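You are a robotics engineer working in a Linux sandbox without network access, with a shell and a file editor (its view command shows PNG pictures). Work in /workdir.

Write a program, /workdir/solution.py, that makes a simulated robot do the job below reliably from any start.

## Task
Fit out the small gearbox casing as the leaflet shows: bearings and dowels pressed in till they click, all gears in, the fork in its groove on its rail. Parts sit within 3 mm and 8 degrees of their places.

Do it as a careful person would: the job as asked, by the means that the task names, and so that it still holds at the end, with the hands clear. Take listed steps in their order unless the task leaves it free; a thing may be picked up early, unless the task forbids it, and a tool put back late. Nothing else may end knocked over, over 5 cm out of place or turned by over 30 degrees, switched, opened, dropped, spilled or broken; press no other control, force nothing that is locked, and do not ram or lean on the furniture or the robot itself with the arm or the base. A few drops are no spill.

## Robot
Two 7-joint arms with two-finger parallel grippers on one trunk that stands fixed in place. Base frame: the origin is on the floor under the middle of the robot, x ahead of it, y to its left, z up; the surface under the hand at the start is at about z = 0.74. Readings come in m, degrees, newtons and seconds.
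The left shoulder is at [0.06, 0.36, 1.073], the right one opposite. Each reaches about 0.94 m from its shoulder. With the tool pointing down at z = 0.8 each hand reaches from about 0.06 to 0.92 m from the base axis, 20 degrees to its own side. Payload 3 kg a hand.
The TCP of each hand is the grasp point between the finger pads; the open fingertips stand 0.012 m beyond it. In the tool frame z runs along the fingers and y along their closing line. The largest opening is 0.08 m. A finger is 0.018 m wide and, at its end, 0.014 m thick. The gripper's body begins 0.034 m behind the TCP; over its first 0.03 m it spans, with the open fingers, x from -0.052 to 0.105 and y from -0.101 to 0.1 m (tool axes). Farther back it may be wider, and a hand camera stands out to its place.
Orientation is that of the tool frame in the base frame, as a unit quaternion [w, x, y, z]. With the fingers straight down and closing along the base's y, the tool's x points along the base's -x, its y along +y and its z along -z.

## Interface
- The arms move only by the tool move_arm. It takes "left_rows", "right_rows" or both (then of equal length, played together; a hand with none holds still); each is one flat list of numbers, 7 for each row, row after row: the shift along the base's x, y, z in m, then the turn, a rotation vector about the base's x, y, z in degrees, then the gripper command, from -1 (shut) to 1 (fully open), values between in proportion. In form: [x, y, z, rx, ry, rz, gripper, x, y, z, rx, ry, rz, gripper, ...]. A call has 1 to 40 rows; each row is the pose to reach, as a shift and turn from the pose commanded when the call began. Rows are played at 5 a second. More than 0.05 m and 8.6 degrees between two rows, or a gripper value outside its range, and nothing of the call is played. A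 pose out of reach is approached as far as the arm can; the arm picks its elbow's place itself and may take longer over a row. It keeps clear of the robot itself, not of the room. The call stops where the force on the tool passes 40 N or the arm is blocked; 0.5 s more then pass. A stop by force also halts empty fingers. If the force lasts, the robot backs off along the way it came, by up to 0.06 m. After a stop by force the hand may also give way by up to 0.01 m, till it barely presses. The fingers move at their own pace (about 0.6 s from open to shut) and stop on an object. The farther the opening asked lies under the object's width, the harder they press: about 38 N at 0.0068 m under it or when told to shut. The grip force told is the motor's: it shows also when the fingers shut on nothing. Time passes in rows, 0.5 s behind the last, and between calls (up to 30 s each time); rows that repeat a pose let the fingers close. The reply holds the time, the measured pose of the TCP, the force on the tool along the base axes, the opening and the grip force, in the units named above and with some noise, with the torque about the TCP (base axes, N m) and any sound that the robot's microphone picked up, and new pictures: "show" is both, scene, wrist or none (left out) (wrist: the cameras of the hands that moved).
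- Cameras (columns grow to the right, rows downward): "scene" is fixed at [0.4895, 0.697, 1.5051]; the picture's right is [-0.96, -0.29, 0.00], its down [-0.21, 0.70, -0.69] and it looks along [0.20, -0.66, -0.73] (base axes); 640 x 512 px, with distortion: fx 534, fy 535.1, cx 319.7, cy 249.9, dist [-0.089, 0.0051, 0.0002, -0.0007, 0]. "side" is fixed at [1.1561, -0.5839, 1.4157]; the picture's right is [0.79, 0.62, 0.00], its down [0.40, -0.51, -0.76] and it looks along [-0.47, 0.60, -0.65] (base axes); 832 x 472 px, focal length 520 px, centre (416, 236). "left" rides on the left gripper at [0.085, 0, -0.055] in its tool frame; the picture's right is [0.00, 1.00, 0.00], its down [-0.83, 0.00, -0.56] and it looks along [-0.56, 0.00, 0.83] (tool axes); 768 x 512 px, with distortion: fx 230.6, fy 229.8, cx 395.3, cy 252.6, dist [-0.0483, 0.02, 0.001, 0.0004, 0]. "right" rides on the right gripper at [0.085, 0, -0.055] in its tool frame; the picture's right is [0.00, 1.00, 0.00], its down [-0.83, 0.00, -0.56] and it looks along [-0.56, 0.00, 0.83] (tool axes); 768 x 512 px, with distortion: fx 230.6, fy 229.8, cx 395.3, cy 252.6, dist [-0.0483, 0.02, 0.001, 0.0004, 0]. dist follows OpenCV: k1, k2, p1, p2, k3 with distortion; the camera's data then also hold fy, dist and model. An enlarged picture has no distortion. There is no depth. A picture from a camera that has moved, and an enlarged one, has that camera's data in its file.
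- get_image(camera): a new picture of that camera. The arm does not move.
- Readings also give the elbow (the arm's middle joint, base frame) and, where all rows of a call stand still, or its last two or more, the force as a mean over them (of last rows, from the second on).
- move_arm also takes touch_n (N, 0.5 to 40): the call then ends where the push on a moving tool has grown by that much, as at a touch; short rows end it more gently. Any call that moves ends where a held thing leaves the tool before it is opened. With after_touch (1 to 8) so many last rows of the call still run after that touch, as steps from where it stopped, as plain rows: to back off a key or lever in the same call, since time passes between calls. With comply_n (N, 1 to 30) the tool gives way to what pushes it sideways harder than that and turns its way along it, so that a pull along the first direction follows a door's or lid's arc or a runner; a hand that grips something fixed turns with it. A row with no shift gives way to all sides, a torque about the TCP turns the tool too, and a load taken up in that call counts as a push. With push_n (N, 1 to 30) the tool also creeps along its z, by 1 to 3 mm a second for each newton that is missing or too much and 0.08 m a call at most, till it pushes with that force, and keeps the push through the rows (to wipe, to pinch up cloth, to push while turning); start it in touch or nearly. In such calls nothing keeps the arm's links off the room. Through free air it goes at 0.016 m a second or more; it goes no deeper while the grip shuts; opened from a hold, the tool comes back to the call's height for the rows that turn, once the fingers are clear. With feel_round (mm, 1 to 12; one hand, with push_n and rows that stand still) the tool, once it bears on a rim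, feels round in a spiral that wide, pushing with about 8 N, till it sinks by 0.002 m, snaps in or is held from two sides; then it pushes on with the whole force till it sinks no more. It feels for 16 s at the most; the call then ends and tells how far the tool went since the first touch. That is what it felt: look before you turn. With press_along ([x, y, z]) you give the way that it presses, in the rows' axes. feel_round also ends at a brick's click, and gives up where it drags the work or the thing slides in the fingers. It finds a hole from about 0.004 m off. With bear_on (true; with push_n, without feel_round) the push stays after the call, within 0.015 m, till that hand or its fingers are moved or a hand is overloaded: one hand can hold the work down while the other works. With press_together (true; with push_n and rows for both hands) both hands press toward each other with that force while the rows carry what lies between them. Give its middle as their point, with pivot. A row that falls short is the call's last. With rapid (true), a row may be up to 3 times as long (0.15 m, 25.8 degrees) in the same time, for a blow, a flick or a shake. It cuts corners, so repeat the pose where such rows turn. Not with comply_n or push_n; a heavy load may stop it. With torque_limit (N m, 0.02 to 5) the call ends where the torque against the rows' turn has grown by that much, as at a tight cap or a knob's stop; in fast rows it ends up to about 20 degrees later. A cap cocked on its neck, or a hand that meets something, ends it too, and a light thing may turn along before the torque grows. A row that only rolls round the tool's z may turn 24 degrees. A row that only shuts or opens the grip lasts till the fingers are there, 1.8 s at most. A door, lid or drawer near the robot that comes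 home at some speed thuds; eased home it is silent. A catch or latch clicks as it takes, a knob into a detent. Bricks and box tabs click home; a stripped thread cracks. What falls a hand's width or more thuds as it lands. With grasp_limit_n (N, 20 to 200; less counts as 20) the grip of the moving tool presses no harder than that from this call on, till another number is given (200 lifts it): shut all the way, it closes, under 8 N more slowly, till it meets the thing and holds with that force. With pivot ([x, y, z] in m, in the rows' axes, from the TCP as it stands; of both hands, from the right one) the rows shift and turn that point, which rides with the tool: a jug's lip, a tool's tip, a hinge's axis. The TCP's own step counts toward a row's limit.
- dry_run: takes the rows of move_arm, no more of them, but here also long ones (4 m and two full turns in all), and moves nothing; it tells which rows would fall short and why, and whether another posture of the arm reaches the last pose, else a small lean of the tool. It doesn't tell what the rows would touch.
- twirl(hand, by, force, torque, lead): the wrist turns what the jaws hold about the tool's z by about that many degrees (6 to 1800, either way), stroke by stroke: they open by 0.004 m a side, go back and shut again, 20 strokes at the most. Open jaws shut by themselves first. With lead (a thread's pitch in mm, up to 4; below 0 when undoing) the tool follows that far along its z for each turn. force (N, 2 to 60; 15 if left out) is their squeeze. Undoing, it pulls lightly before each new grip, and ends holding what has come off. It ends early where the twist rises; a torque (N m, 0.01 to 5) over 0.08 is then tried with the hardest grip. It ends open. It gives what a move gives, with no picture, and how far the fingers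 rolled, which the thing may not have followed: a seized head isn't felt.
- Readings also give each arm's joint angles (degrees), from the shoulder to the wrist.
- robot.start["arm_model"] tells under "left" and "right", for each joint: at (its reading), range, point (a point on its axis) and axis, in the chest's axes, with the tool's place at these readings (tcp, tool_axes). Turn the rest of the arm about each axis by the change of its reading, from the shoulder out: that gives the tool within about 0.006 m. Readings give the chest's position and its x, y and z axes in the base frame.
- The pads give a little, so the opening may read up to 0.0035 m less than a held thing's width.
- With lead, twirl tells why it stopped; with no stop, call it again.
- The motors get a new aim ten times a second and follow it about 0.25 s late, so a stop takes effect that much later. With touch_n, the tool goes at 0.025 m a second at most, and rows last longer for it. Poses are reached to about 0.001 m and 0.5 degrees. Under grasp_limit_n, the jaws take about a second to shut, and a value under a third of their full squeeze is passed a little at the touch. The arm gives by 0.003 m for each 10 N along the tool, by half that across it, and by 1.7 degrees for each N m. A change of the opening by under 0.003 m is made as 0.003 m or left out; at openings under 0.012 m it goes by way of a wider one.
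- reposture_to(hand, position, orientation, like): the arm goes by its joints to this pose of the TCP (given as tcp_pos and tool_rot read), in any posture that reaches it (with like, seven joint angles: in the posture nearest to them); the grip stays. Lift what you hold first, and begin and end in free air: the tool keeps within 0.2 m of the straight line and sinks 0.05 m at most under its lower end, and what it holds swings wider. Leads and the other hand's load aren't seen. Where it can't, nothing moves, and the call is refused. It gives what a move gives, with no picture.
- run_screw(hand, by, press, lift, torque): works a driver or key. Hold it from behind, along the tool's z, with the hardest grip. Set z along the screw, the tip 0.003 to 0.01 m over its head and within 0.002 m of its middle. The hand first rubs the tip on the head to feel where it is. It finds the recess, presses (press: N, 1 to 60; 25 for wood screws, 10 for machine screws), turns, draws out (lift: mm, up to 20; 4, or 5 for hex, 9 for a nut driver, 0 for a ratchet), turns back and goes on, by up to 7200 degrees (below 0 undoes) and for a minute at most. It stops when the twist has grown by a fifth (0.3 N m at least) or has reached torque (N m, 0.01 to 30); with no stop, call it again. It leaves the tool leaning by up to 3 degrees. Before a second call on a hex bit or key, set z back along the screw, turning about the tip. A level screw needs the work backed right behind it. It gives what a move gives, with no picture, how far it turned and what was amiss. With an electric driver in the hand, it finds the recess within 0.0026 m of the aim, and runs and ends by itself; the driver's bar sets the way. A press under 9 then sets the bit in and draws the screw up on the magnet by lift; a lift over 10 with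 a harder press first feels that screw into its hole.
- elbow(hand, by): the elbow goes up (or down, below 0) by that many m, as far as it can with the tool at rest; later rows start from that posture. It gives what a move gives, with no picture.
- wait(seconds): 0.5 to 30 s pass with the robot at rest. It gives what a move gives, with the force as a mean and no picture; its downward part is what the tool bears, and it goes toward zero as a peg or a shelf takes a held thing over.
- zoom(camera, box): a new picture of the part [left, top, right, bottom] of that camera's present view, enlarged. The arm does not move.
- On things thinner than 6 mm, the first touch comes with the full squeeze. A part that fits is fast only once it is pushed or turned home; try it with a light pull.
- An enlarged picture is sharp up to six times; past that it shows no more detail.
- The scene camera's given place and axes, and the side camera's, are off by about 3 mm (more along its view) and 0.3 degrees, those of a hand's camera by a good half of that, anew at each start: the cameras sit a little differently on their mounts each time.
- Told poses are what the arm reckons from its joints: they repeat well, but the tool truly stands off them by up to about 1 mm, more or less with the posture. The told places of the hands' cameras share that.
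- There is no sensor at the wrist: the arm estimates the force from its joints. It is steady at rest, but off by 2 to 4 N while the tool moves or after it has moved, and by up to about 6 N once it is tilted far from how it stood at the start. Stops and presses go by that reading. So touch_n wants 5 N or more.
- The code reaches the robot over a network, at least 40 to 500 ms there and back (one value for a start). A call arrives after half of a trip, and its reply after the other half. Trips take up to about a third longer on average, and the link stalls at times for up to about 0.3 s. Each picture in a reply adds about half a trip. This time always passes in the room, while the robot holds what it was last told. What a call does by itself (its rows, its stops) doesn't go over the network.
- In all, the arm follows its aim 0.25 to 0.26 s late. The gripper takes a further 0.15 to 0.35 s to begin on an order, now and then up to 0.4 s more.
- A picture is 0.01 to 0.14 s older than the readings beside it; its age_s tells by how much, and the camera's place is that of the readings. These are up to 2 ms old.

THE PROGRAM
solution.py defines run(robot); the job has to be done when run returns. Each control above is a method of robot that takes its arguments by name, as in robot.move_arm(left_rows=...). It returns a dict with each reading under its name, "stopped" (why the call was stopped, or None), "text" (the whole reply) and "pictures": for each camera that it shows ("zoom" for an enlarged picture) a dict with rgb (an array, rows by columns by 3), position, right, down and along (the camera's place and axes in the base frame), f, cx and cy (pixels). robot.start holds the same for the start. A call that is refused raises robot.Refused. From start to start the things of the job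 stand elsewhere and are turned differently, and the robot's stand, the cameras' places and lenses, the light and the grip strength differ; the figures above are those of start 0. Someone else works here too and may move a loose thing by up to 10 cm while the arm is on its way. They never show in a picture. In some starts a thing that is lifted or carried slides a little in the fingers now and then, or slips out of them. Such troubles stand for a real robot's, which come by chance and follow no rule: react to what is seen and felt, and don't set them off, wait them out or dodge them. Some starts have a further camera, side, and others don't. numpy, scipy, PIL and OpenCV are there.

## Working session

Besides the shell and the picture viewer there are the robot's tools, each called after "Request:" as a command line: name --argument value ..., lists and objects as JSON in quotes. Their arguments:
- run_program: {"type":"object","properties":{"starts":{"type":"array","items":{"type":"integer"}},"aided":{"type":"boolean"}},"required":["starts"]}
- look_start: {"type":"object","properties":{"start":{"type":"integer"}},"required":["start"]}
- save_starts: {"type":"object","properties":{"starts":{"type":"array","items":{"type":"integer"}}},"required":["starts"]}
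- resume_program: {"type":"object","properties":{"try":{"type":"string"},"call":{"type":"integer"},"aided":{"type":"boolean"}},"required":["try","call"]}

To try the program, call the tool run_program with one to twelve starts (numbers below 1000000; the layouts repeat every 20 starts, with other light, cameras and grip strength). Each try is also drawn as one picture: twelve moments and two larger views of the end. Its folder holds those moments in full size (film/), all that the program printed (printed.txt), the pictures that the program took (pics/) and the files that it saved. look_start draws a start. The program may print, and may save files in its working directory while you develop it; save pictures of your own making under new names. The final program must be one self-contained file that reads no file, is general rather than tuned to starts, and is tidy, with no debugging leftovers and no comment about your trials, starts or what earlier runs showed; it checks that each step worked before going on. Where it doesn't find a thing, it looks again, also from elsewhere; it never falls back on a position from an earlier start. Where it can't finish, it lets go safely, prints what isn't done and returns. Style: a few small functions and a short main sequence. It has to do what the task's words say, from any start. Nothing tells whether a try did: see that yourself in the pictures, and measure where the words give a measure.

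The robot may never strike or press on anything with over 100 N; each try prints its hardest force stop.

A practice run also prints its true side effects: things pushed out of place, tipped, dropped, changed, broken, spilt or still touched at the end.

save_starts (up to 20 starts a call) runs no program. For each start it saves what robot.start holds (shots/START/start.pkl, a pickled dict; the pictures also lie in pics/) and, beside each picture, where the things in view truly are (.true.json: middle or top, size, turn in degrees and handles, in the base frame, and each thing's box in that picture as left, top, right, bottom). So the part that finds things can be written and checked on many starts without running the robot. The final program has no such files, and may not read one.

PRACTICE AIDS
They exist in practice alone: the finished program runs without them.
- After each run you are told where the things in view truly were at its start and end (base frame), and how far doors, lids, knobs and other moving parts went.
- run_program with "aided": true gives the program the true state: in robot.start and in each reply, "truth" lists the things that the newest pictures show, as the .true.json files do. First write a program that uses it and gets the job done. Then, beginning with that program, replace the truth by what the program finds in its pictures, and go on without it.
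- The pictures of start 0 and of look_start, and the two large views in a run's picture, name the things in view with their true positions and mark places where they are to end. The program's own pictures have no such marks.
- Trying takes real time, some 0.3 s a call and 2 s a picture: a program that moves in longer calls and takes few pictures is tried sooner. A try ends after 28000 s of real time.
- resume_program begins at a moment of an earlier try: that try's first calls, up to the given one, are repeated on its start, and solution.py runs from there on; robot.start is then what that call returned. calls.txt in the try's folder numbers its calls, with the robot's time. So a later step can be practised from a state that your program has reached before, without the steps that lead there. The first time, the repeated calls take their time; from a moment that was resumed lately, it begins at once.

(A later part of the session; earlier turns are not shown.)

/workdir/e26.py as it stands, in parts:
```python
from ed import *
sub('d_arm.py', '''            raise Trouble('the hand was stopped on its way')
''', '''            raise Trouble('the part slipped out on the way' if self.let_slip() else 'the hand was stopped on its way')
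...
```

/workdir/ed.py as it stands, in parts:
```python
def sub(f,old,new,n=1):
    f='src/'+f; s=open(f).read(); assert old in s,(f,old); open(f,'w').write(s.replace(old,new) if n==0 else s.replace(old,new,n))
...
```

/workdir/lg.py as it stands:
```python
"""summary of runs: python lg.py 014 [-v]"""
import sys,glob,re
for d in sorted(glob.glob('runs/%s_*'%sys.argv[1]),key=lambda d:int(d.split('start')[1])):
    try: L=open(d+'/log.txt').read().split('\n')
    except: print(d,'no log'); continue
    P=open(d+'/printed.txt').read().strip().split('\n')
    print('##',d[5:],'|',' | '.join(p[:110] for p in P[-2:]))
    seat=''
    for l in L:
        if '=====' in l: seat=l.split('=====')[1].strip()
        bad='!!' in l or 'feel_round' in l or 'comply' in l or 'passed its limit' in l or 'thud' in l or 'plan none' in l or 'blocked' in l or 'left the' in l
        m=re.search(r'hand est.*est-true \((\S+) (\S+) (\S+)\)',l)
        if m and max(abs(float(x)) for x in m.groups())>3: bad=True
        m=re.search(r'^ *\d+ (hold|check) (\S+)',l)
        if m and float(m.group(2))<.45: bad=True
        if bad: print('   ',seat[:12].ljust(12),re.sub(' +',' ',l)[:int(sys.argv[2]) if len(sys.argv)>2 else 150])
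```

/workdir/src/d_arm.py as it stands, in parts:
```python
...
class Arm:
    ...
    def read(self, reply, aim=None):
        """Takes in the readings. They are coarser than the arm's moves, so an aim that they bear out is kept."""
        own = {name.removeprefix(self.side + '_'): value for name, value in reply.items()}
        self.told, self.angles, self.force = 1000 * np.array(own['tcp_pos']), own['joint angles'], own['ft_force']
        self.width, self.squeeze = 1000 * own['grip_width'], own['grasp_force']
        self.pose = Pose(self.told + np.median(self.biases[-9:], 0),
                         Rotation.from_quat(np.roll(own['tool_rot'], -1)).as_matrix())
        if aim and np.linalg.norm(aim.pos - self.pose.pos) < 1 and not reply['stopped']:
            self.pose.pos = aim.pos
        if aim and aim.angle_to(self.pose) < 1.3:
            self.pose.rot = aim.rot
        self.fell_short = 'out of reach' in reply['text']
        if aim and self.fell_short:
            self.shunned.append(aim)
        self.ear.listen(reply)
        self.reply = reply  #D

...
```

Request:
run_program --starts '[279,280,281,282,283,284,286,287,288,290,291,292]' --aided true

```text
start 279: the program ran to its end; ended at 623 s after 366 calls; force stops 0; side effects: none; picture: runs/047_start279/film.png
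truly, at the start (base frame, m): ring magnet middle [0.412, -0.097, 0.757], turned 46.0 degrees; final drive wheel middle [0.379, 0.263, 0.787], turned 59.0 degrees; two-gear layshaft middle [0.54, 0.125, 0.791], turned -90.0 degrees; reverse gear middle [0.575, -0.22, 0.758], turned -90.0 degrees; grooved drive shaft middle [0.496, 0.285, 0.79], turned -58.0 degrees; bronze selector fork middle [0.456, -0.403, 0.751], turned 35.0 degrees; selector rail middle [0.43, 0.115, 0.797], turned -90.0 degrees; red-sealed bearing middle [0.507, -0.235, 0.758], turned -19.0 degrees; small sealed bearing middle [0.393, -0.192, 0.757], turned -17.0 degrees; small sealed bearing middle [0.443, -0.248, 0.757], turned 52.0 degrees; locating dowel middle [0.602, -0.309, 0.757], turned 63.0 degrees; locating dowel middle [0.51, -0.33, 0.757], turned -111.0 degrees; gearbox leaflet middle [0.828, -0.108, 0.873], turned -100.0 degrees; small gearbox casing middle [0.523, -0.049, 0.785], turned -90.0 degrees; casing parts board middle [0.49, -0.05, 0.756], turned -90.0 degrees; blue work shorts middle [0.911, 0.325, 0.773], its own corners (two of the hem, then the upper outer ends) [[0.858, 0.333, 0.741], [0.863, 0.216, 0.741], [0.972, 0.202, 0.743], [0.999, 0.352, 0.743]], the middle of its top edge [0.927, 0.247, 0.741], 18% lying open
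truly, at the end (base frame, m): ring magnet middle [0.482, -0.067, 0.773], turned 46.0 degrees; final drive wheel middle [0.525, 0.007, 0.797], turned 59.0 degrees; two-gear layshaft middle [0.525, -0.045, 0.799], turned -91.0 degrees; reverse gear middle [0.559, -0.091, 0.807], turned 15.0 degrees; grooved drive shaft middle [0.525, -0.09, 0.812], turned -55.0 degrees; bronze selector fork middle [0.525, -0.113, 0.826], turned -89.0 degrees; selector rail middle [0.525, -0.133, 0.817], turned -121.0 degrees; red-sealed bearing middle [0.525, 0.007, 0.774], turned 36.0 degrees; small sealed bearing middle [0.525, -0.045, 0.775], turned -77.0 degrees; small sealed bearing middle [0.525, -0.091, 0.775], turned -7.0 degrees; locating dowel middle [0.587, 0.041, 0.797], turned 23.0 degrees; locating dowel middle [0.469, -0.149, 0.797], turned 85.0 degrees
layshaft: the part slipped out on the way
selector fork: the part slipped out on the way
All parts are fitted.
fitted 12 clock 622.6 cpu 120 calls 361

start 280: the program ran to its end; ended at 689 s after 383 calls; force stops 0; side effects: none; picture: runs/047_start280/film.png
truly, at the start (base frame, m): ring magnet middle [0.613, -0.002, 0.757], turned -132.0 degrees; final drive wheel middle [0.685, 0.373, 0.772], turned 78.0 degrees; two-gear layshaft middle [0.74, 0.175, 0.791], turned -90.0 degrees; reverse gear middle [0.775, -0.17, 0.758], turned -90.0 degrees; grooved drive shaft middle [0.75, 0.265, 0.804], turned -90.0 degrees; bronze selector fork middle [0.717, -0.356, 0.751], turned 147.0 degrees; selector rail middle [0.63, 0.165, 0.797], turned -90.0 degrees; red-sealed bearing middle [0.599, -0.138, 0.758], turned -170.0 degrees; small sealed bearing middle [0.597, -0.081, 0.757],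 turned 162.0 degrees; small sealed bearing middle [0.655, -0.19, 0.757], turned -90.0 degrees; locating dowel middle [0.777, -0.376, 0.745], turned -57.0 degrees; locating dowel middle [0.63, -0.348, 0.745], turned -17.0 degrees; casing parts board middle [0.69, 0.0, 0.756], turned -90.0 degrees; small gearbox casing middle [0.723, 0.001, 0.785], turned -90.0 degrees
truly, at the end (base frame, m): ring magnet middle [0.682, -0.017, 0.773], turned -135.0 degrees; final drive wheel middle [0.725, 0.058, 0.797], turned 64.0 degrees; two-gear layshaft middle [0.725, 0.005, 0.799], turned -90.0 degrees; reverse gear middle [0.759, -0.04, 0.807], turned 15.0 degrees; grooved drive shaft middle [0.725, -0.04, 0.812], turned -90.0 degrees; bronze selector fork middle [0.725, -0.062, 0.826], turned -90.0 degrees; selector rail middle [0.725, -0.082, 0.817], turned -27.0 degrees; red-sealed bearing middle [0.725, 0.057, 0.774], turned 152.0 degrees; small sealed bearing middle [0.725, 0.005, 0.775], turned 102.0 degrees; small sealed bearing middle [0.725, -0.041, 0.775], turned -135.0 degrees; locating dowel middle [0.786, 0.092, 0.797], turned -165.0 degrees; locating dowel middle [0.669, -0.099, 0.797], turned -164.0 degrees
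red bearing: the part slipped out on the way
reverse gear: the part slipped out on the way
selector fork: the part slipped out on the way
All parts are fitted.
fitted 12 clock 688.1 cpu 108 calls 378

start 281: the program ran to its end; ended at 710 s after 395 calls; force stops 0; side effects: none; picture: runs/047_start281/film.png
truly, at the start (base frame, m): ring magnet middle [0.442, -0.107, 0.757], turned 155.0 degrees; final drive wheel middle [0.518, 0.425, 0.772], turned 104.0 degrees; two-gear layshaft middle [0.433, 0.143, 0.789], turned -58.0 degrees; reverse gear middle [0.645, -0.129, 0.758], turned 72.0 degrees; grooved drive shaft middle [0.613, 0.389, 0.79], turned -135.0 degrees; bronze selector fork middle [0.576, -0.193, 0.763], turned -115.0 degrees; selector rail middle [0.48, 0.215, 0.797], turned -90.0 degrees; red-sealed bearing middle [0.56, -0.12, 0.758], turned -90.0 degrees; small sealed bearing middle [0.457, 0.053, 0.757], turned 140.0 degrees; small sealed bearing middle [0.455, -0.156, 0.757], turned 75.0 degrees; locating dowel middle [0.524, -0.188, 0.757], turned 60.0 degrees; locating dowel middle [0.601, -0.29, 0.745], turned 61.0 degrees; small gearbox casing middle [0.573, 0.051, 0.785], turned -90.0 degrees; casing parts board middle [0.54, 0.05, 0.756], turned -90.0 degrees; gearbox leaflet middle [0.877, -0.015, 0.873], turned -84.0 degrees
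truly, at the end (base frame, m): ring magnet middle [0.532, 0.034, 0.773], turned 155.0 degrees; final drive wheel middle [0.575, 0.107, 0.797], turned 102.0 degrees; two-gear layshaft middle [0.575, 0.055, 0.799], turned -43.0 degrees; reverse gear middle [0.609, 0.01, 0.807], turned 176.0 degrees; grooved drive shaft middle [0.575, 0.009, 0.812], turned -135.0 degrees; bronze selector fork middle [0.575, -0.012, 0.826], turned -90.0 degrees; selector rail middle [0.575, -0.032, 0.817], turned -135.0 degrees; red-sealed bearing middle [0.575, 0.107, 0.774], turned -150.0 degrees; small sealed bearing middle [0.575, 0.055, 0.775], turned 110.0 degrees; small sealed bearing middle [0.575, 0.009, 0.775], turned 60.0 degrees; locating dowel middle [0.519, -0.049, 0.797], turned -30.0 degrees; locating dowel middle [0.637, 0.141, 0.797], turned -82.0 degrees
All parts are fitted.
fitted 12 clock 709.6 cpu 112 calls 389

start 282: the program ran to its end; ended at 630 s after 361 calls; force stops 0; side effects: none; picture: runs/047_start282/film.png
truly, at the start (base frame, m): ring magnet middle [0.6, -0.232, 0.757], turned 139.0 degrees; final drive wheel middle [0.565, 0.303, 0.775], turned -90.0 degrees; two-gear layshaft middle [0.699, 0.131, 0.789], turned 120.0 degrees; reverse gear middle [0.651, -0.228, 0.758], turned -153.0 degrees; grooved drive shaft middle [0.663, 0.284, 0.79], turned 118.0 degrees; bronze selector fork middle [0.626, -0.387, 0.754], turned -92.0 degrees; selector rail middle [0.53, 0.115, 0.797], turned -90.0 degrees; red-sealed bearing middle [0.501, -0.05, 0.758], turned -1.0 degrees; small sealed bearing middle [0.489, -0.26, 0.757], turned -176.0 degrees; small sealed bearing middle [0.481, 0.063, 0.757], turned -51.0 degrees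; locating dowel middle [0.537, -0.42, 0.745], turned -107.0 degrees; locating dowel middle [0.673, -0.337, 0.757], turned 20.0 degrees; casing parts board middle [0.59, -0.05, 0.756], turned -90.0 degrees; small gearbox casing middle [0.623, -0.049, 0.785], turned -90.0 degrees; gearbox leaflet middle [0.91, -0.08, 0.873], turned -95.0 degrees
truly, at the end (base frame, m): ring magnet middle [0.583, -0.067, 0.773], turned 124.0 degrees; final drive wheel middle [0.625, 0.007, 0.797], turned -89.0 degrees; two-gear layshaft middle [0.625, -0.045, 0.799], turned 120.0 degrees; reverse gear middle [0.659, -0.091, 0.807], turned -33.0 degrees; grooved drive shaft middle [0.625, -0.09, 0.812], turned 118.0 degrees; bronze selector fork middle [0.625, -0.113, 0.826], turned -92.0 degrees; selector rail middle [0.625, -0.133, 0.817], turned -135.0 degrees; small sealed bearing middle [0.625, -0.091, 0.775], turned 138.0 degrees; small sealed bearing middle [0.625, -0.045, 0.775], turned -21.0 degrees; locating dowel middle [0.687, 0.041, 0.797], turned -166.0 degrees; locating dowel middle [0.569, -0.149, 0.797], turned -171.0 degrees
third bearing: the small bearing is no longer where it was seen
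All parts are fitted.
fitted 12 clock 629.1 cpu 105 calls 356

start 283: the program ran to its end; ended at 732 s after 347 calls; force stops 0; side effects: none; picture: runs/047_start283/film.png
truly, at the start (base frame, m): ring magnet middle [0.566, 0.124, 0.757], turned -66.0 degrees; final drive wheel middle [0.585, 0.305, 0.789], turned -90.0 degrees; two-gear layshaft middle [0.69, 0.225, 0.791], turned -90.0 degrees; reverse gear middle [0.722, -0.138, 0.758], turned 2.0 degrees; grooved drive shaft middle [0.645, 0.404, 0.79], turned 117.0 degrees; bronze selector fork middle [0.741, -0.243, 0.762], turned 170.0 degrees; selector rail middle [0.58, 0.215, 0.797], turned -90.0 degrees; red-sealed bearing middle [0.552, 0.023, 0.758], turned 176.0 degrees; small sealed bearing middle [0.549, -0.08, 0.757], turned -138.0 degrees; small sealed bearing middle [0.657, -0.119, 0.757], turned -52.0 degrees; locating dowel middle [0.627, -0.354, 0.745], turned 128.0 degrees; locating dowel middle [0.568, -0.298, 0.745], turned -69.0 degrees; casing parts board middle [0.64, 0.05, 0.756], turned -90.0 degrees; small gearbox casing middle [0.673, 0.051, 0.785], turned -90.0 degrees
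truly, at the end (base frame, m): ring magnet middle [0.633, 0.033, 0.773], turned -81.0 degrees; final drive wheel middle [0.675, 0.107, 0.797], turned -91.0 degrees; two-gear layshaft middle [0.675, 0.055, 0.799], turned -90.0 degrees; reverse gear middle [0.71, 0.009, 0.807], turned 108.0 degrees; grooved drive shaft middle [0.675, 0.009, 0.812], turned 117.0 degrees; bronze selector fork middle [0.675, -0.013, 0.826], turned -90.0 degrees; selector rail middle [0.675, -0.033, 0.817], turned -135.0 degrees; red-sealed bearing middle [0.675, 0.107, 0.774], turned 70.0 degrees; small sealed bearing middle [0.675, 0.055, 0.775], turned 162.0 degrees; small sealed bearing middle [0.675, 0.009, 0.775], turned -22.0 degrees; locating dowel middle [0.737, 0.141, 0.797], turned -99.0 degrees; locating dowel middle [0.619, -0.049, 0.797], turned -171.0 degrees
All parts are fitted.
fitted 12 clock 729.6 cpu 99 calls 342

start 284: the program ran to its end; ended at 572 s after 329 calls; force stops 0; side effects: none; picture: runs/047_start284/film.png
truly, at the start (base frame, m): ring magnet middle [0.46, 0.073, 0.757], turned -150.0 degrees; final drive wheel middle [0.486, 0.338, 0.789], turned -133.0 degrees; two-gear layshaft middle [0.59, 0.195, 0.791], turned -90.0 degrees; reverse gear middle [0.625, -0.15, 0.758], turned -90.0 degrees; grooved drive shaft middle [0.585, 0.537, 0.757], turned 5.0 degrees; bronze selector fork middle [0.56, -0.353, 0.751], turned 16.0 degrees; selector rail middle [0.48, 0.185, 0.797], turned -90.0 degrees; red-sealed bearing middle [0.445, -0.005, 0.758], turned -101.0 degrees; small sealed bearing middle [0.441, -0.117, 0.757], turned 107.0 degrees; small sealed bearing middle [0.496, -0.134, 0.757], turned 14.0 degrees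; locating dowel middle [0.498, -0.403, 0.745], turned -72.0 degrees; locating dowel middle [0.582, -0.271, 0.757], turned 12.0 degrees; casing parts board middle [0.54, 0.02, 0.756], turned -90.0 degrees; small gearbox casing middle [0.573, 0.021, 0.785], turned -90.0 degrees; gearbox leaflet middle [0.832, -0.094, 0.873], turned -96.0 degrees
truly, at the end (base frame, m): ring magnet middle [0.532, 0.002, 0.773], turned -135.0 degrees; final drive wheel middle [0.575, 0.077, 0.797], turned -127.0 degrees; two-gear layshaft middle [0.575, 0.025, 0.799], turned -90.0 degrees; reverse gear middle [0.609, -0.021, 0.807], turned 20.0 degrees; grooved drive shaft middle [0.575, -0.021, 0.812], turned -3.0 degrees; bronze selector fork middle [0.575, -0.043, 0.826], turned -90.0 degrees; selector rail middle [0.575, -0.063, 0.817], turned -148.0 degrees; red-sealed bearing middle [0.575, 0.077, 0.774], turned 153.0 degrees; small sealed bearing middle [0.575, 0.025, 0.775], turned 46.0 degrees; small sealed bearing middle [0.575, -0.021, 0.775], turned 44.0 degrees; locating dowel middle [0.519, -0.079, 0.797], turned -163.0 degrees; locating dowel middle [0.637, 0.111, 0.797], turned 158.0 degrees
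All parts are fitted.
fitted 12 clock 571.0 cpu 107 calls 324

start 286: the program ran to its end; ended at 603 s after 363 calls; force stops 0; side effects: none; picture: runs/047_start286/film.png
truly, at the start (base frame, m): ring magnet middle [0.495, -0.071, 0.757], turned -115.0 degrees; final drive wheel middle [0.502, 0.414, 0.772], turned 34.0 degrees; two-gear layshaft middle [0.481, 0.042, 0.789], turned -170.0 degrees; reverse gear middle [0.668, -0.107, 0.758], turned -147.0 degrees; grooved drive shaft middle [0.628, 0.404, 0.79], turned 91.0 degrees; bronze selector fork middle [0.582, -0.287, 0.751], turned 11.0 degrees; selector rail middle [0.53, 0.215, 0.797], turned -90.0 degrees; red-sealed bearing middle [0.61, -0.12, 0.758], turned -90.0 degrees; small sealed bearing middle [0.5, -0.14, 0.757], turned -90.0 degrees; small sealed bearing middle [0.555, -0.14, 0.757], turned -90.0 degrees; locating dowel middle [0.697, -0.337, 0.745], turned -13.0 degrees; locating dowel middle [0.649, -0.219, 0.757], turned -68.0 degrees; casing parts board middle [0.59, 0.05, 0.756], turned -90.0 degrees; small gearbox casing middle [0.623, 0.051, 0.785], turned -90.0 degrees; gearbox leaflet middle [0.909, 0.069, 0.873], turned -89.0 degrees
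truly, at the end (base frame, m): ring magnet middle [0.582, 0.033, 0.773], turned -112.0 degrees; final drive wheel middle [0.625, 0.107, 0.797], turned 44.0 degrees; two-gear layshaft middle [0.625, 0.055, 0.799], turned -171.0 degrees; reverse gear middle [0.659, 0.009, 0.807], turned -27.0 degrees; grooved drive shaft middle [0.625, 0.009, 0.812], turned 91.0 degrees; bronze selector fork middle [0.625, -0.013, 0.826], turned -90.0 degrees; selector rail middle [0.625, -0.033, 0.817], turned -45.0 degrees; red-sealed bearing middle [0.625, 0.107, 0.774], turned 135.0 degrees; small sealed bearing middle [0.625, 0.055, 0.775], turned -150.0 degrees; small sealed bearing middle [0.625, 0.009, 0.775], turned -45.0 degrees; locating dowel middle [0.569, -0.049, 0.797], turned -157.0 degrees; locating dowel middle [0.687, 0.141, 0.797], turned 107.0 degrees
ring magnet: the ring magnet is no longer where it was seen
All parts are fitted.
fitted 12 clock 602.9 cpu 98 calls 358

start 287: the program ran to its end; ended at 756 s after 366 calls; force stops 0; side effects: none; picture: runs/047_start287/film.png
truly, at the start (base frame, m): ring magnet middle [0.56, -0.198, 0.757], turned 141.0 degrees; final drive wheel middle [0.585, 0.155, 0.789], turned -90.0 degrees; two-gear layshaft middle [0.69, 0.075, 0.791], turned -90.0 degrees; reverse gear middle [0.733, -0.287, 0.758], turned 78.0 degrees; grooved drive shaft middle [0.64, 0.233, 0.79], turned 141.0 degrees; bronze selector fork middle [0.682, -0.379, 0.763], turned 35.0 degrees; selector rail middle [0.58, 0.065, 0.797], turned -90.0 degrees; red-sealed bearing middle [0.549, -0.099, 0.758], turned 76.0 degrees; small sealed bearing middle [0.55, -0.29, 0.757], turned -90.0 degrees; small sealed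 bearing middle [0.661, -0.277, 0.757], turned -35.0 degrees; locating dowel middle [0.63, -0.346, 0.757], turned -177.0 degrees; locating dowel middle [0.638, -0.447, 0.745], turned -118.0 degrees; casing parts board middle [0.64, -0.1, 0.756], turned -90.0 degrees; small gearbox casing middle [0.673, -0.099, 0.785], turned -90.0 degrees
truly, at the end (base frame, m): ring magnet middle [0.632, -0.117, 0.773], turned 140.0 degrees; final drive wheel middle [0.675, -0.043, 0.797], turned -90.0 degrees; two-gear layshaft middle [0.675, -0.095, 0.799], turned -89.0 degrees; reverse gear middle [0.709, -0.141, 0.807], turned -178.0 degrees; grooved drive shaft middle [0.675, -0.14, 0.812], turned 141.0 degrees; bronze selector fork middle [0.675, -0.162, 0.826], turned -90.0 degrees; selector rail middle [0.675, -0.182, 0.817], turned -45.0 degrees; red-sealed bearing middle [0.675, -0.043, 0.774], turned 167.0 degrees; small sealed bearing middle [0.675, -0.095, 0.775], turned -30.0 degrees; small sealed bearing middle [0.675, -0.141, 0.775], turned -20.0 degrees; locating dowel middle [0.619, -0.199, 0.797], turned 15.0 degrees; locating dowel middle [0.737, -0.009, 0.797], turned 15.0 degrees
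red bearing: the red bearing is no longer where it was seen
All parts are fitted.
fitted 12 clock 753.7 cpu 113 calls 361

start 288: the program ran to its end; ended at 677 s after 390 calls; force stops 0; side effects: none; picture: runs/047_start288/film.png
truly, at the start (base frame, m): ring magnet middle [0.488, -0.177, 0.757], turned 125.0 degrees; final drive wheel middle [0.476, 0.266, 0.787], turned -91.0 degrees; two-gear layshaft middle [0.698, 0.179, 0.791], turned 179.0 degrees; reverse gear middle [0.675, -0.17, 0.758], turned -90.0 degrees; grooved drive shaft middle [0.65, 0.265, 0.804], turned -90.0 degrees; bronze selector fork middle [0.653, -0.347, 0.751], turned -3.0 degrees; selector rail middle [0.53, 0.165, 0.797], turned -90.0 degrees; red-sealed bearing middle [0.61, -0.17, 0.758], turned -90.0 degrees; small sealed bearing middle [0.495, 0.06, 0.757], turned -65.0 degrees; small sealed bearing middle [0.555, -0.19, 0.757], turned -90.0 degrees; locating dowel middle [0.558, -0.229, 0.757], turned -36.0 degrees; locating dowel middle [0.596, -0.285, 0.757], turned 151.0 degrees; casing parts board middle [0.59, 0.0, 0.756], turned -90.0 degrees; small gearbox casing middle [0.623, 0.001, 0.785], turned -90.0 degrees; gearbox leaflet middle [0.911, -0.131, 0.873], turned -103.0 degrees
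truly, at the end (base frame, m): ring magnet middle [0.582, -0.017, 0.773], turned 130.0 degrees; final drive wheel middle [0.625, 0.057, 0.797], turned -91.0 degrees; two-gear layshaft middle [0.625, 0.005, 0.799], turned -178.0 degrees; reverse gear middle [0.659, -0.041, 0.807], turned 15.0 degrees; grooved drive shaft middle [0.625, -0.041, 0.812], turned -89.0 degrees; bronze selector fork middle [0.626, -0.063, 0.826], turned -90.0 degrees; selector rail middle [0.626, -0.083, 0.817], turned -134.0 degrees; red-sealed bearing middle [0.625, 0.057, 0.774], turned -45.0 degrees; small sealed bearing middle [0.625, 0.005, 0.775], turned -126.0 degrees; small sealed bearing middle [0.625, -0.041, 0.775], turned -90.0 degrees; locating dowel middle [0.687, 0.091, 0.797], turned -52.0 degrees; locating dowel middle [0.569, -0.099, 0.797], turned 34.0 degrees
reverse gear: the part slipped out on the way
All parts are fitted.
fitted 12 clock 675.8 cpu 117 calls 385

start 290: the program ran to its end; ended at 783 s after 439 calls; force stops 0; side effects: none; picture: runs/047_start290/film.png
truly, at the start (base frame, m): ring magnet middle [0.446, -0.134, 0.757], turned 95.0 degrees; final drive wheel middle [0.502, 0.249, 0.772], turned -45.0 degrees; two-gear layshaft middle [0.59, 0.075, 0.791], turned -90.0 degrees; reverse gear middle [0.451, -0.202, 0.758], turned -36.0 degrees; grooved drive shaft middle [0.6, 0.165, 0.804], turned -90.0 degrees; bronze selector fork middle [0.601, -0.459, 0.751], turned 78.0 degrees; selector rail middle [0.48, 0.065, 0.797], turned -90.0 degrees; red-sealed bearing middle [0.573, -0.291, 0.758], turned -163.0 degrees; small sealed bearing middle [0.45, -0.29, 0.757], turned -90.0 degrees; small sealed bearing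 middle [0.501, -0.264, 0.757], turned 101.0 degrees; locating dowel middle [0.455, -0.463, 0.745], turned -177.0 degrees; locating dowel middle [0.544, -0.396, 0.757], turned -10.0 degrees; casing parts board middle [0.54, -0.1, 0.756], turned -90.0 degrees; small gearbox casing middle [0.573, -0.099, 0.785], turned -90.0 degrees
truly, at the end (base frame, m): ring magnet middle [0.531, -0.117, 0.773], turned 95.0 degrees; final drive wheel middle [0.575, -0.043, 0.797], turned -56.0 degrees; two-gear layshaft middle [0.575, -0.095, 0.799], turned -90.0 degrees; reverse gear middle [0.609, -0.141, 0.807], turned 69.0 degrees; grooved drive shaft middle [0.575, -0.141, 0.812], turned -91.0 degrees; bronze selector fork middle [0.575, -0.163, 0.826], turned -90.0 degrees; selector rail middle [0.575, -0.183, 0.817], turned -134.0 degrees; red-sealed bearing middle [0.575, -0.043, 0.774], turned -130.0 degrees; small sealed bearing middle [0.575, -0.095, 0.775], turned -30.0 degrees; small sealed bearing middle [0.575, -0.141, 0.775], turned 148.0 degrees; locating dowel middle [0.637, -0.009, 0.797], turned 5.0 degrees; locating dowel middle [0.519, -0.199, 0.797], turned -164.0 degrees
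red bearing: the hand was stopped on its way
red bearing: there is no room to take the red bearing
All parts are fitted.
fitted 12 clock 781.9 cpu 126 calls 433

start 291: the program ran to its end; ended at 648 s after 397 calls; force stops 0; side effects: none; picture: runs/047_start291/film.png
truly, at the start (base frame, m): ring magnet middle [0.542, 0.057, 0.757], turned 115.0 degrees; final drive wheel middle [0.519, 0.45, 0.773], turned -151.0 degrees; two-gear layshaft middle [0.69, 0.275, 0.791], turned -90.0 degrees; reverse gear middle [0.53, 0.172, 0.758], turned -26.0 degrees; grooved drive shaft middle [0.672, 0.446, 0.79], turned -12.0 degrees; bronze selector fork middle [0.68, -0.198, 0.763], turned -2.0 degrees; selector rail middle [0.58, 0.265, 0.797], turned -90.0 degrees; red-sealed bearing middle [0.665, -0.108, 0.758], turned 47.0 degrees; small sealed bearing middle [0.547, -0.071, 0.757], turned -150.0 degrees; small sealed bearing middle [0.734, -0.069, 0.757], turned 139.0 degrees; locating dowel middle [0.577, -0.133, 0.757], turned 37.0 degrees; locating dowel middle [0.723, -0.248, 0.745], turned -5.0 degrees; casing parts board middle [0.64, 0.1, 0.756], turned -90.0 degrees; small gearbox casing middle [0.673, 0.101, 0.785], turned -90.0 degrees
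truly, at the end (base frame, m): ring magnet middle [0.632, 0.083, 0.773], turned 114.0 degrees; final drive wheel middle [0.675, 0.157, 0.797], turned 166.0 degrees; two-gear layshaft middle [0.675, 0.106, 0.799], turned -90.0 degrees; reverse gear middle [0.709, 0.059, 0.807], turned -96.0 degrees; grooved drive shaft middle [0.675, 0.06, 0.812], turned -12.0 degrees; bronze selector fork middle [0.675, 0.038, 0.826], turned -90.0 degrees; selector rail middle [0.675, 0.018, 0.817], turned -135.0 degrees; red-sealed bearing middle [0.675, 0.157, 0.774], turned 122.0 degrees; small sealed bearing middle [0.675, 0.105, 0.775], turned -90.0 degrees; small sealed bearing middle [0.675, 0.059, 0.775], turned -176.0 degrees; locating dowel middle [0.619, 0.001, 0.797], turned 97.0 degrees; locating dowel middle [0.737, 0.192, 0.797], turned 55.0 degrees
reverse gear: the part slipped out on the way
All parts are fitted.
fitted 12 clock 648.1 cpu 104 calls 391

start 292: the program ran to its end; ended at 846 s after 392 calls; force stops 0; side effects: none; picture: runs/047_start292/film.png
truly, at the start (base frame, m): ring magnet middle [0.511, 0.148, 0.757], turned 43.0 degrees; final drive wheel middle [0.565, 0.42, 0.789], turned 93.0 degrees; two-gear layshaft middle [0.64, 0.275, 0.791], turned -90.0 degrees; reverse gear middle [0.694, -0.079, 0.758], turned -157.0 degrees; grooved drive shaft middle [0.471, 0.35, 0.802], turned 81.0 degrees; bronze selector fork middle [0.68, -0.154, 0.765], turned -90.0 degrees; selector rail middle [0.53, 0.265, 0.797], turned -90.0 degrees; red-sealed bearing middle [0.628, -0.08, 0.758], turned 15.0 degrees; small sealed bearing middle [0.5, -0.09, 0.757], turned -90.0 degrees; small sealed bearing middle [0.555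, -0.09, 0.757], turned -90.0 degrees; locating dowel middle [0.662, -0.284, 0.745], turned 177.0 degrees; locating dowel middle [0.632, -0.184, 0.757], turned -43.0 degrees; casing parts board middle [0.59, 0.1, 0.756], turned -90.0 degrees; small gearbox casing middle [0.623, 0.101, 0.785], turned -90.0 degrees; gearbox leaflet middle [0.895, 0.015, 0.873], turned -98.0 degrees
truly, at the end (base frame, m): ring magnet middle [0.582, 0.083, 0.773], turned 58.0 degrees; final drive wheel middle [0.625, 0.157, 0.797], turned 64.0 degrees; two-gear layshaft middle [0.625, 0.106, 0.799], turned -90.0 degrees; reverse gear middle [0.659, 0.059, 0.807], turned -21.0 degrees; grooved drive shaft middle [0.625, 0.06, 0.812], turned 81.0 degrees; bronze selector fork middle [0.626, 0.037, 0.826], turned -90.0 degrees; selector rail middle [0.625, 0.017, 0.817], turned -149.0 degrees; red-sealed bearing middle [0.625, 0.157, 0.774], turned -60.0 degrees; small sealed bearing middle [0.625, 0.059, 0.775], turned -130.0 degrees; small sealed bearing middle [0.625, 0.105, 0.775], turned -74.0 degrees; locating dowel middle [0.687, 0.191, 0.797], turned -115.0 degrees; locating dowel middle [0.569, 0.001, 0.797], turned 97.0 degrees
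middle bearing: the small bearing is no longer where it was seen
selector rail: the part slipped out on the way
All parts are fitted.
fitted 12 clock 844.7 cpu 179 calls 386
```

```bash
cd /workdir && python lg.py 047 200 | sed -n '/047_start290/,/047_start291/p'; grep -v " pic " runs/047_start290/log.txt | awk '/===== red bearing/{f=1} /===== middle bearing/{f=0} f' | sed 's/  */ /g' | cut -c1-330
```

```text
## 047_start290 | All parts are fitted. | fitted 12 clock 781.9 cpu 126 calls 433
    red bearing   82 mv r 18 at (529.9 -11.7 834.5) err (-0.07 0.17 -0.11) 0.00 F (1.60 -0.30 -0.50) w 28.10 g 0.10 q [19,28,18,119,-15,35,-23] stopped in row 18 (right hand): the held thing left the tool; the command
    red bearing   82 !! again: the hand was stopped on its way
    red bearing   82 !! the hand was stopped on its way
    red bearing   150 plan none
    red bearing   154 plan none
    red bearing   182 plan none
    red bearing   182 !! there is no room to take the red bearing
    red bearing   223 plan none
    red bearing   226 plan none
## 047_start291 | All parts are fitted. | fitted 12 clock 648.1 cpu 104 calls 391
 63 ===== red bearing
 69 seen red bearing 1.03 (-0.95 -195.2 22.5) t1; dowel 1.29 (-29.7 -300.5 16.1) t90
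 69 plan 1.6 r pick(y30 t1) place(y75 t0) -> red bearing contact 5.0
 71 close red bearing 1.13 (-0.08 -0.02 0.85) 0.09
 71 part est (573.5 -290.6 758.3) tilt 0.00 low 1.02 est-true (0.53 0.41 0.27) true tilt 0.00
 71 plan 1.5 r pick(y30 t0) place(y75 t0) -> red bearing contact 4.5
 76 mv r 6 touch_n at (573.5 -290.6 769.8) err (0.27 -0.01 0.32) 0.00 F (-0.40 -2.20 0.40) w 46.00 g 0.10 q [3,29,4,132,-6,19,-18] 
 82 mv r 18 at (529.9 -11.7 834.5) err (-0.07 0.17 -0.11) 0.00 F (1.60 -0.30 -0.50) w 28.10 g 0.10 q [19,28,18,119,-15,35,-23] stopped in row 18 (right hand): the held thing left the tool; the commanded pose is now the measured one
 82 !! again: the hand was stopped on its way
 82 !! the hand was stopped on its way
 91 mv r 15 touch_n at (573.5 -290.6 769.8) err (-0.03 -0.21 -0.28) 0.00 F (0.30 -1.80 -0.50) w 0.00 g 21.50 q [2,29,5,132,-6,20,-18] 
 94 ===== red bearing
 96 refit (0.43 1.04 -0.21) 0.03 0.03 0.62
 96 seen dowel 1.29 (-30.8 -301.6 16.5) t90
 98 refit (-0.03 -0.09 -0.47) 0.06 0.04 0.53
 98 seen small bearing 1.06 (-73.8 -169.3 21.0) t6; selector fork 1.08 (27.2 -362.3 16.2) t18; dowel 1.23 (-30.9 -301.9 16.2) t90
 103 refit (0.64 0.49 -0.05) 0.05 0.04 0.68
 103 seen small bearing 1.07 (-74.2 -169.1 20.8) t3; small bearing 0.99 (-125.1 -195.4 21.5) t1; reverse gear 0.86 (-123.2 -108.2 25.5) t2; ring magnet 1.30 (-129.2 -39.1 21.9) t2; dowel 1.10 (-31.1 -301.6 16.4) t90
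 112 seen small bearing 1.08 (-125.9 -195.3 22.1) t1; small bearing 0.98 (-75.3 -169.6 20.2) t5; selector fork 1.03 (25.9 -362.7 15.7) t18; dowel 1.28 (-32.0 -302.0 16.0) t90
 125 seen small bearing 1.12 (-125.9 -194.5 21.8) t1; selector fork 1.17 (25.9 -360.6 17.5) t18; small bearing 1.00 (-75.0 -168.1 21.0) t2; dowel 0.85 (-31.5 -300.9 17.4) t90; dowel 0.76 (-117.5 -366.9 3.30) t90; dowel 0.76 (-119.4 -113.0 22.5) t0
 130 refit (-0.41 0.19 0.61) 0.03 0.11 0.57
 130 seen small bearing 1.06 (-74.5 -169.4 19.8) t4; small bearing 1.15 (-125.1 -195.1 21.2) t1; ring magnet 1.30 (-129.4 -38.8 21.8) t3; dowel 1.21 (-31.0 -301.3 15.8) t90
 134 refit (0.15 0.09 -0.07) 0.05 0.04 0.55
 134 seen reverse gear 1.18 (-122.8 -106.2 25.4) t0; selector rail 1.36 (-95.4 160.4 100.3) t1; ring magnet 1.25 (-129.2 -39.2 21.8) t3
 137 seen red bearing 1.00 (-67.3 94.7 23.0) t1; drive shaft 1.44 (25.0 260.1 88.3) t0; layshaft 1.21 (14.8 170.9 60.0) t1; selector rail 1.33 (-96.0 159.6 99.4) t0; final drive wheel 0.79 (-72.5 344.0 33.5) t38
 144 seen small bearing 1.15 (-125.0 -195.5 21.1) t0; small bearing 0.96 (-74.3 -169.0 20.0) t2
 150 refit (-0.36 -0.39 0.17) -0.01 0.17 0.55
 150 seen red bearing 0.86 (-68.2 93.7 21.5) t2; selector rail 1.33 (-95.3 159.9 100.9) t0
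 150 plan none
 154 close red bearing 1.14 (1.09 0.37 1.59) 0.26
 154 part est (508.2 0.06 757.9) tilt 0.00 low 0.65 est-true (0.19 1.06 -0.11) true tilt 0.00
 154 plan none
 157 drag (-34.3 6.8 0.00) (499.6 1.82 776.2 0.00 -0.00 225.0)
 160 mv r 9 touch_n at (499.6 1.82 776.2) err (0.57 -0.10 0.38) 0.00 F (0.20 -1.60 -1.70) w 0.00 g 19.30 q [24,34,14,121,-18,27,-174] 
 161 mv r 5 push_n,press_along at (499.6 1.82 776.2) err (0.67 -0.20 -0.22) 0.00 F (-4.00 -3.60 8.6) w 0.00 g 19.40 q [24,34,14,121,-18,27,-174] 
 165 mv r 13 push_n,press_along at (468.5 8.7 776.1) err (3.20 0.07 -0.12) 0.00 F (5.5 -1.90 7.9) w 0.00 g 19.50 q [26,32,14,125,-19,24,-169] 
 166 mv r 4 at (465.7 8.9 813.2) err (-2.80 0.20 -4.90) 0.00 F (0.20 -2.50 0.40) w 0.00 g 19.30 q [24,27,17,127,-16,28,-171] 
 166 ===== red bearing
 176 refit (0.08 -0.48 -0.13) 0.07 0.04 0.64
 176 seen red bearing 1.11 (-88.8 100.2 23.0) t1; selector rail 1.13 (-94.4 160.6 100.2) t0
 176 plan 3.5 r pick(y120 t10) place(y75 t10) -> red bearing contact 2.5
 182 close red bearing 1.18 (0.22 0.35 0.34) 0.22
 182 part est (486.6 5.8 758.1) tilt 0.00 low 0.94 est-true (0.63 0.83 0.06) true tilt 0.00
 182 plan none
 182 !! there is no room to take the red bearing
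 184 ===== red bearing
 196 seen final drive wheel 1.05 (-73.2 344.0 31.5) t38
 199 seen 
 207 untwisted left (-17.6 -39.8 -0.80 162.6 -0.80 57.3 -17.8)
 211 seen selector fork 1.11 (26.4 -360.8 16.7) t17; dowel 0.74 (-28.5 -301.6 15.8) t90
 215 seen selector fork 1.06 (26.6 -361.2 16.7) t18; dowel 1.15 (-31.0 -301.1 16.6) t90
 218 refit (0.10 -0.02 -0.50) 0.02 0.06 0.52
 218 seen 
 220 refit (-0.04 -0.10 0.19) 0.07 0.13 0.59
 220 seen layshaft 1.26 (14.9 170.0 60.1) t1
 223 refit (0.04 0.24 0.19) 0.00 0.10 0.64
 223 seen red bearing 0.95 (-89.1 100.1 23.1) t1; selector rail 0.98 (-94.8 160.4 100.5) t0
 223 plan none
 226 close red bearing 1.12 (0.14 0.26 0.65) 0.18
 226 part est (486.2 5.9 758.6) tilt 0.00 low 1.62 est-true (0.22 0.90 0.62) true tilt 0.00
 226 plan none
 229 drag (-35.0 0.00 0.00) (474.5 5.9 776.9 0.00 -0.00 30.0)
 232 mv r 9 touch_n at (474.1 6.5 777.7) err (-0.37 0.63 0.70) 0.00 F (-0.40 -0.50 0.70) w 0.00 g 21.80 q [29,32,12,125,-15,25,23] 
 233 mv r 5 push_n,press_along at (474.3 6.3 776.2) err (0.20 -0.20 -1.50) 0.00 F (-3.20 -3.30 8.5) w 0.00 g 21.60 q [28,32,12,125,-15,25,23] 
 236 mv r 13 push_n,press_along at (441.5 5.9 776.3) err (2.20 -0.40 0.10) 0.00 F (3.40 -3.10 8.6) w 0.00 g 22.00 q [30,29,12,130,-16,22,25] 
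 238 mv r 4 at (439.5 5.4 814.9) err (-2.00 -0.50 -3.40) 0.00 F (0.60 -2.30 -1.50) w 0.00 g 21.90 q [28,24,14,131,-13,26,23] 
 238 ===== red bearing
 241 refit (-0.00 -0.10 -0.04) -0.05 0.11 0.67
 241 seen red bearing 1.09 (-109.7 100.6 23.6) t0; selector rail 1.06 (-94.7 160.5 100.4) t0; ring magnet 1.30 (-129.0 -39.2 22.1) t0
 241 plan 2.0 r pick(y75 t10) place(y75 t10) -> red bearing contact 5.0
 246 close red bearing 1.10 (0.31 0.11 0.22) 0.07
 246 part est (466.1 6.3 758.5) tilt 0.00 low 1.50 est-true (0.11 0.27 0.46) true tilt 0.00
 246 plan 1.8 r pick(y75 t10) place(y75 t10) -> red bearing contact 5.0
 249 mv r 6 touch_n at (465.3 6.1 770.9) err (-0.82 -0.17 0.90) 0.00 F (-0.30 -1.10 0.60) w 46.00 g 0.10 q [21,32,17,131,-16,11,-24] 
 254 hold 0.98 shift (0.06 0.01 -0.07) rot (-0.00 0.07 0.00) w 39.10
 254 hand est (576.1 -42.5 826.8) tilt 0.27 low 61.75 est-true (1.06 0.45 0.81) true tilt 0.00
 254 refit (0.31 0.20 0.15) 0.04 0.07 0.58
 258 mv r 8 touch_n at (575.7 -42.8 804.6) err (0.06 0.61 -0.22) 0.00 F (0.60 -0.20 -0.60) w 39.10 g 28.40 q [8,34,22,119,-13,22,-38] 
 258 hold 0.99 shift (0.06 0.01 -0.04) rot (-0.01 -0.02 0.00) w 39.10
 258 hand est (575.6 -42.0 791.7) tilt 0.26 low 26.55 est-true (0.65 1.01 0.75) true tilt 0.00
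 258 refit (-0.34 0.08 0.16) 0.05 0.09 0.57
 260 over est (575.5 -42.3 785.3) tilt 0.00 low 20.00
 261 mv r 5 touch_n at (575.6 -43.4 791.8) err (0.20 -0.56 1.62) 0.00 F (-1.30 -3.00 2.80) w 38.90 g 28.10 q [8,36,22,119,-13,20,-39] 
 264 mv r 10 push_n,press_along at (575.3 -43.6 790.7) err (-0.30 -0.20 -1.10) 0.00 F (-1.40 -2.60 4.20) w 38.90 g 27.90 q [8,36,21,119,-13,20,-39] 
 264 depth (-0.10 -0.76 0.52)
 267 check 1.19 (0.47 -0.09 0.64) 0.06
 267 check est (575.9 -42.4 775.4) tilt 0.06 low 10.12 est-true (0.95 0.61 0.41) true tilt 0.00
 271 mv r 5 touch_n at (575.5 -42.3 794.3) err (-0.02 0.75 -0.01) 0.00 F (-0.40 -1.60 0.50) w 0.00 g 21.80 q [15,36,16,114,-18,33,-31] 
 273 mv r 6 push_n,press_along at (575.6 -41.7 793.3) err (0.08 0.65 -1.01) 0.00 F (-2.60 -2.70 19.1) w 0.00 g 21.60 q [15,36,16,114,-19,32,-30] 
 276 mv r 10 push_n,press_along at (575.1 -41.6 792.4) err (-0.50 0.10 -0.90) 0.00 F (-2.40 -1.90 31.8) w 0.00 g 22.20 q [15,36,16,114,-19,32,-31] heard: snap
 276 press 0.29 True
 277 mv r 2 at (573.1 -44.6 807.7) err (-2.42 -2.25 -15.1) 0.00 F (1.70 -1.00 -2.50) w 0.00 g 22.30 q [14,34,17,115,-18,34,-31] 
```

```bash
cd /workdir && grep -H "held thing left" runs/0[2-4]*/log.txt | sed 's/  */ /g' | awk '{for(i=1;i<=NF;i++) if($i=="w"){w=$(i+1); g=$(i+3)}; if (w>1) print $1,$2,$3,$4,$5,$6,"w",w,"g",g}' | head -50; grep -H "held thing left" runs/0[2-4]*/log.txt | wc -l
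```

```text
runs/020_start55/log.txt: 142 mv r 4 at w 35.60 g 0.00
runs/027_start148/log.txt: 123 mv r 4 at w 46.40 g 0.00
runs/028_start160/log.txt: 75 mv l 4 at w 44.50 g 0.10
runs/028_start166/log.txt: 121 mv l 4 at w 44.50 g 0.00
runs/028_start178/log.txt: 70 mv r 18 at w 25.00 g 0.10
runs/030_start181/log.txt: 143 mv l 4 at w 35.40 g 0.10
runs/036_start163/log.txt: 119 mv l 4 at w 46.20 g 0.00
runs/036_start170/log.txt: 86 mv r 18 at w 18.50 g 0.00
runs/038_start234/log.txt: 168 mv r 4 at w 46.40 g 0.00
runs/038_start237/log.txt: 68 mv r 18 at w 21.00 g 0.10
runs/040_start255/log.txt: 117 mv r 4 at w 46.40 g 0.20
runs/046_start154/log.txt: 507 mv l 4 at w 12.00 g 0.10
runs/047_start290/log.txt: 82 mv r 18 at w 28.10 g 0.10
110
```

```bash
cd /workdir && cat > e27.py <<'EOF'
from ed import *
sub('d_arm.py', '''        self.width, self.squeeze = 1000 * own['grip_width'], own['grasp_force']
''', '''        emptied = self.opening == 0 and 'left the tool' in reply['text']
        self.width, self.squeeze = 0 if emptied else 1000 * own['grip_width'], own['grasp_force']
''')
EOF
python e27.py && python build.py; grep -v " pic " runs/046_start154/log.txt | awk '$1>=500 && $1<=512' | sed 's/  */ /g' | cut -c1-260
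```

```text
2090 lines
 500 mv l 6 touch_n at (687.4 39.7 810.5) err (0.12 0.05 2.74) 0.00 F (-2.50 1.20 6.6) w 8.70 g 33.30 q [24,47,3,88,-3,45,44] 
 503 mv l 10 push_n,press_along at (687.4 39.7 810.5) err (-0.20 0.00 -0.80) 0.00 F (-2.80 1.60 7.3) w 8.70 g 33.30 q [24,47,3,88,-3,45,44] 
 503 depth (0.12 0.05 2.74)
 505 mv l 6 push_n,press_along at (687.6 39.8 807.9) err (0.20 0.10 -2.60) 0.00 F (-2.80 3.00 18.8) w 8.70 g 32.90 q [24,47,3,88,-3,45,44] 
 507 mv l 4 at (685.1 40.7 819.0) err (-2.50 0.90 -30.9) 0.00 F (-1.10 1.10 -1.00) w 12.00 g 0.10 q [25,45,3,89,-3,46,44] stopped in row 2 (left hand): the held thing left the tool; the commanded pose is now the measured one
 509 check 1.02 (-0.33 0.73 0.97) 1.41
 509 check est (686.2 40.2 801.0) tilt 1.41 low 39.11 est-true (-0.80 -1.83 -0.05) true tilt 177.00
 512 mv l 5 touch_n at (686.5 39.4 824.5) err (-0.22 -0.50 0.19) 0.00 F (-0.80 0.00 1.00) w 0.00 g 25.60 q [25,45,3,89,-3,46,44] 
```

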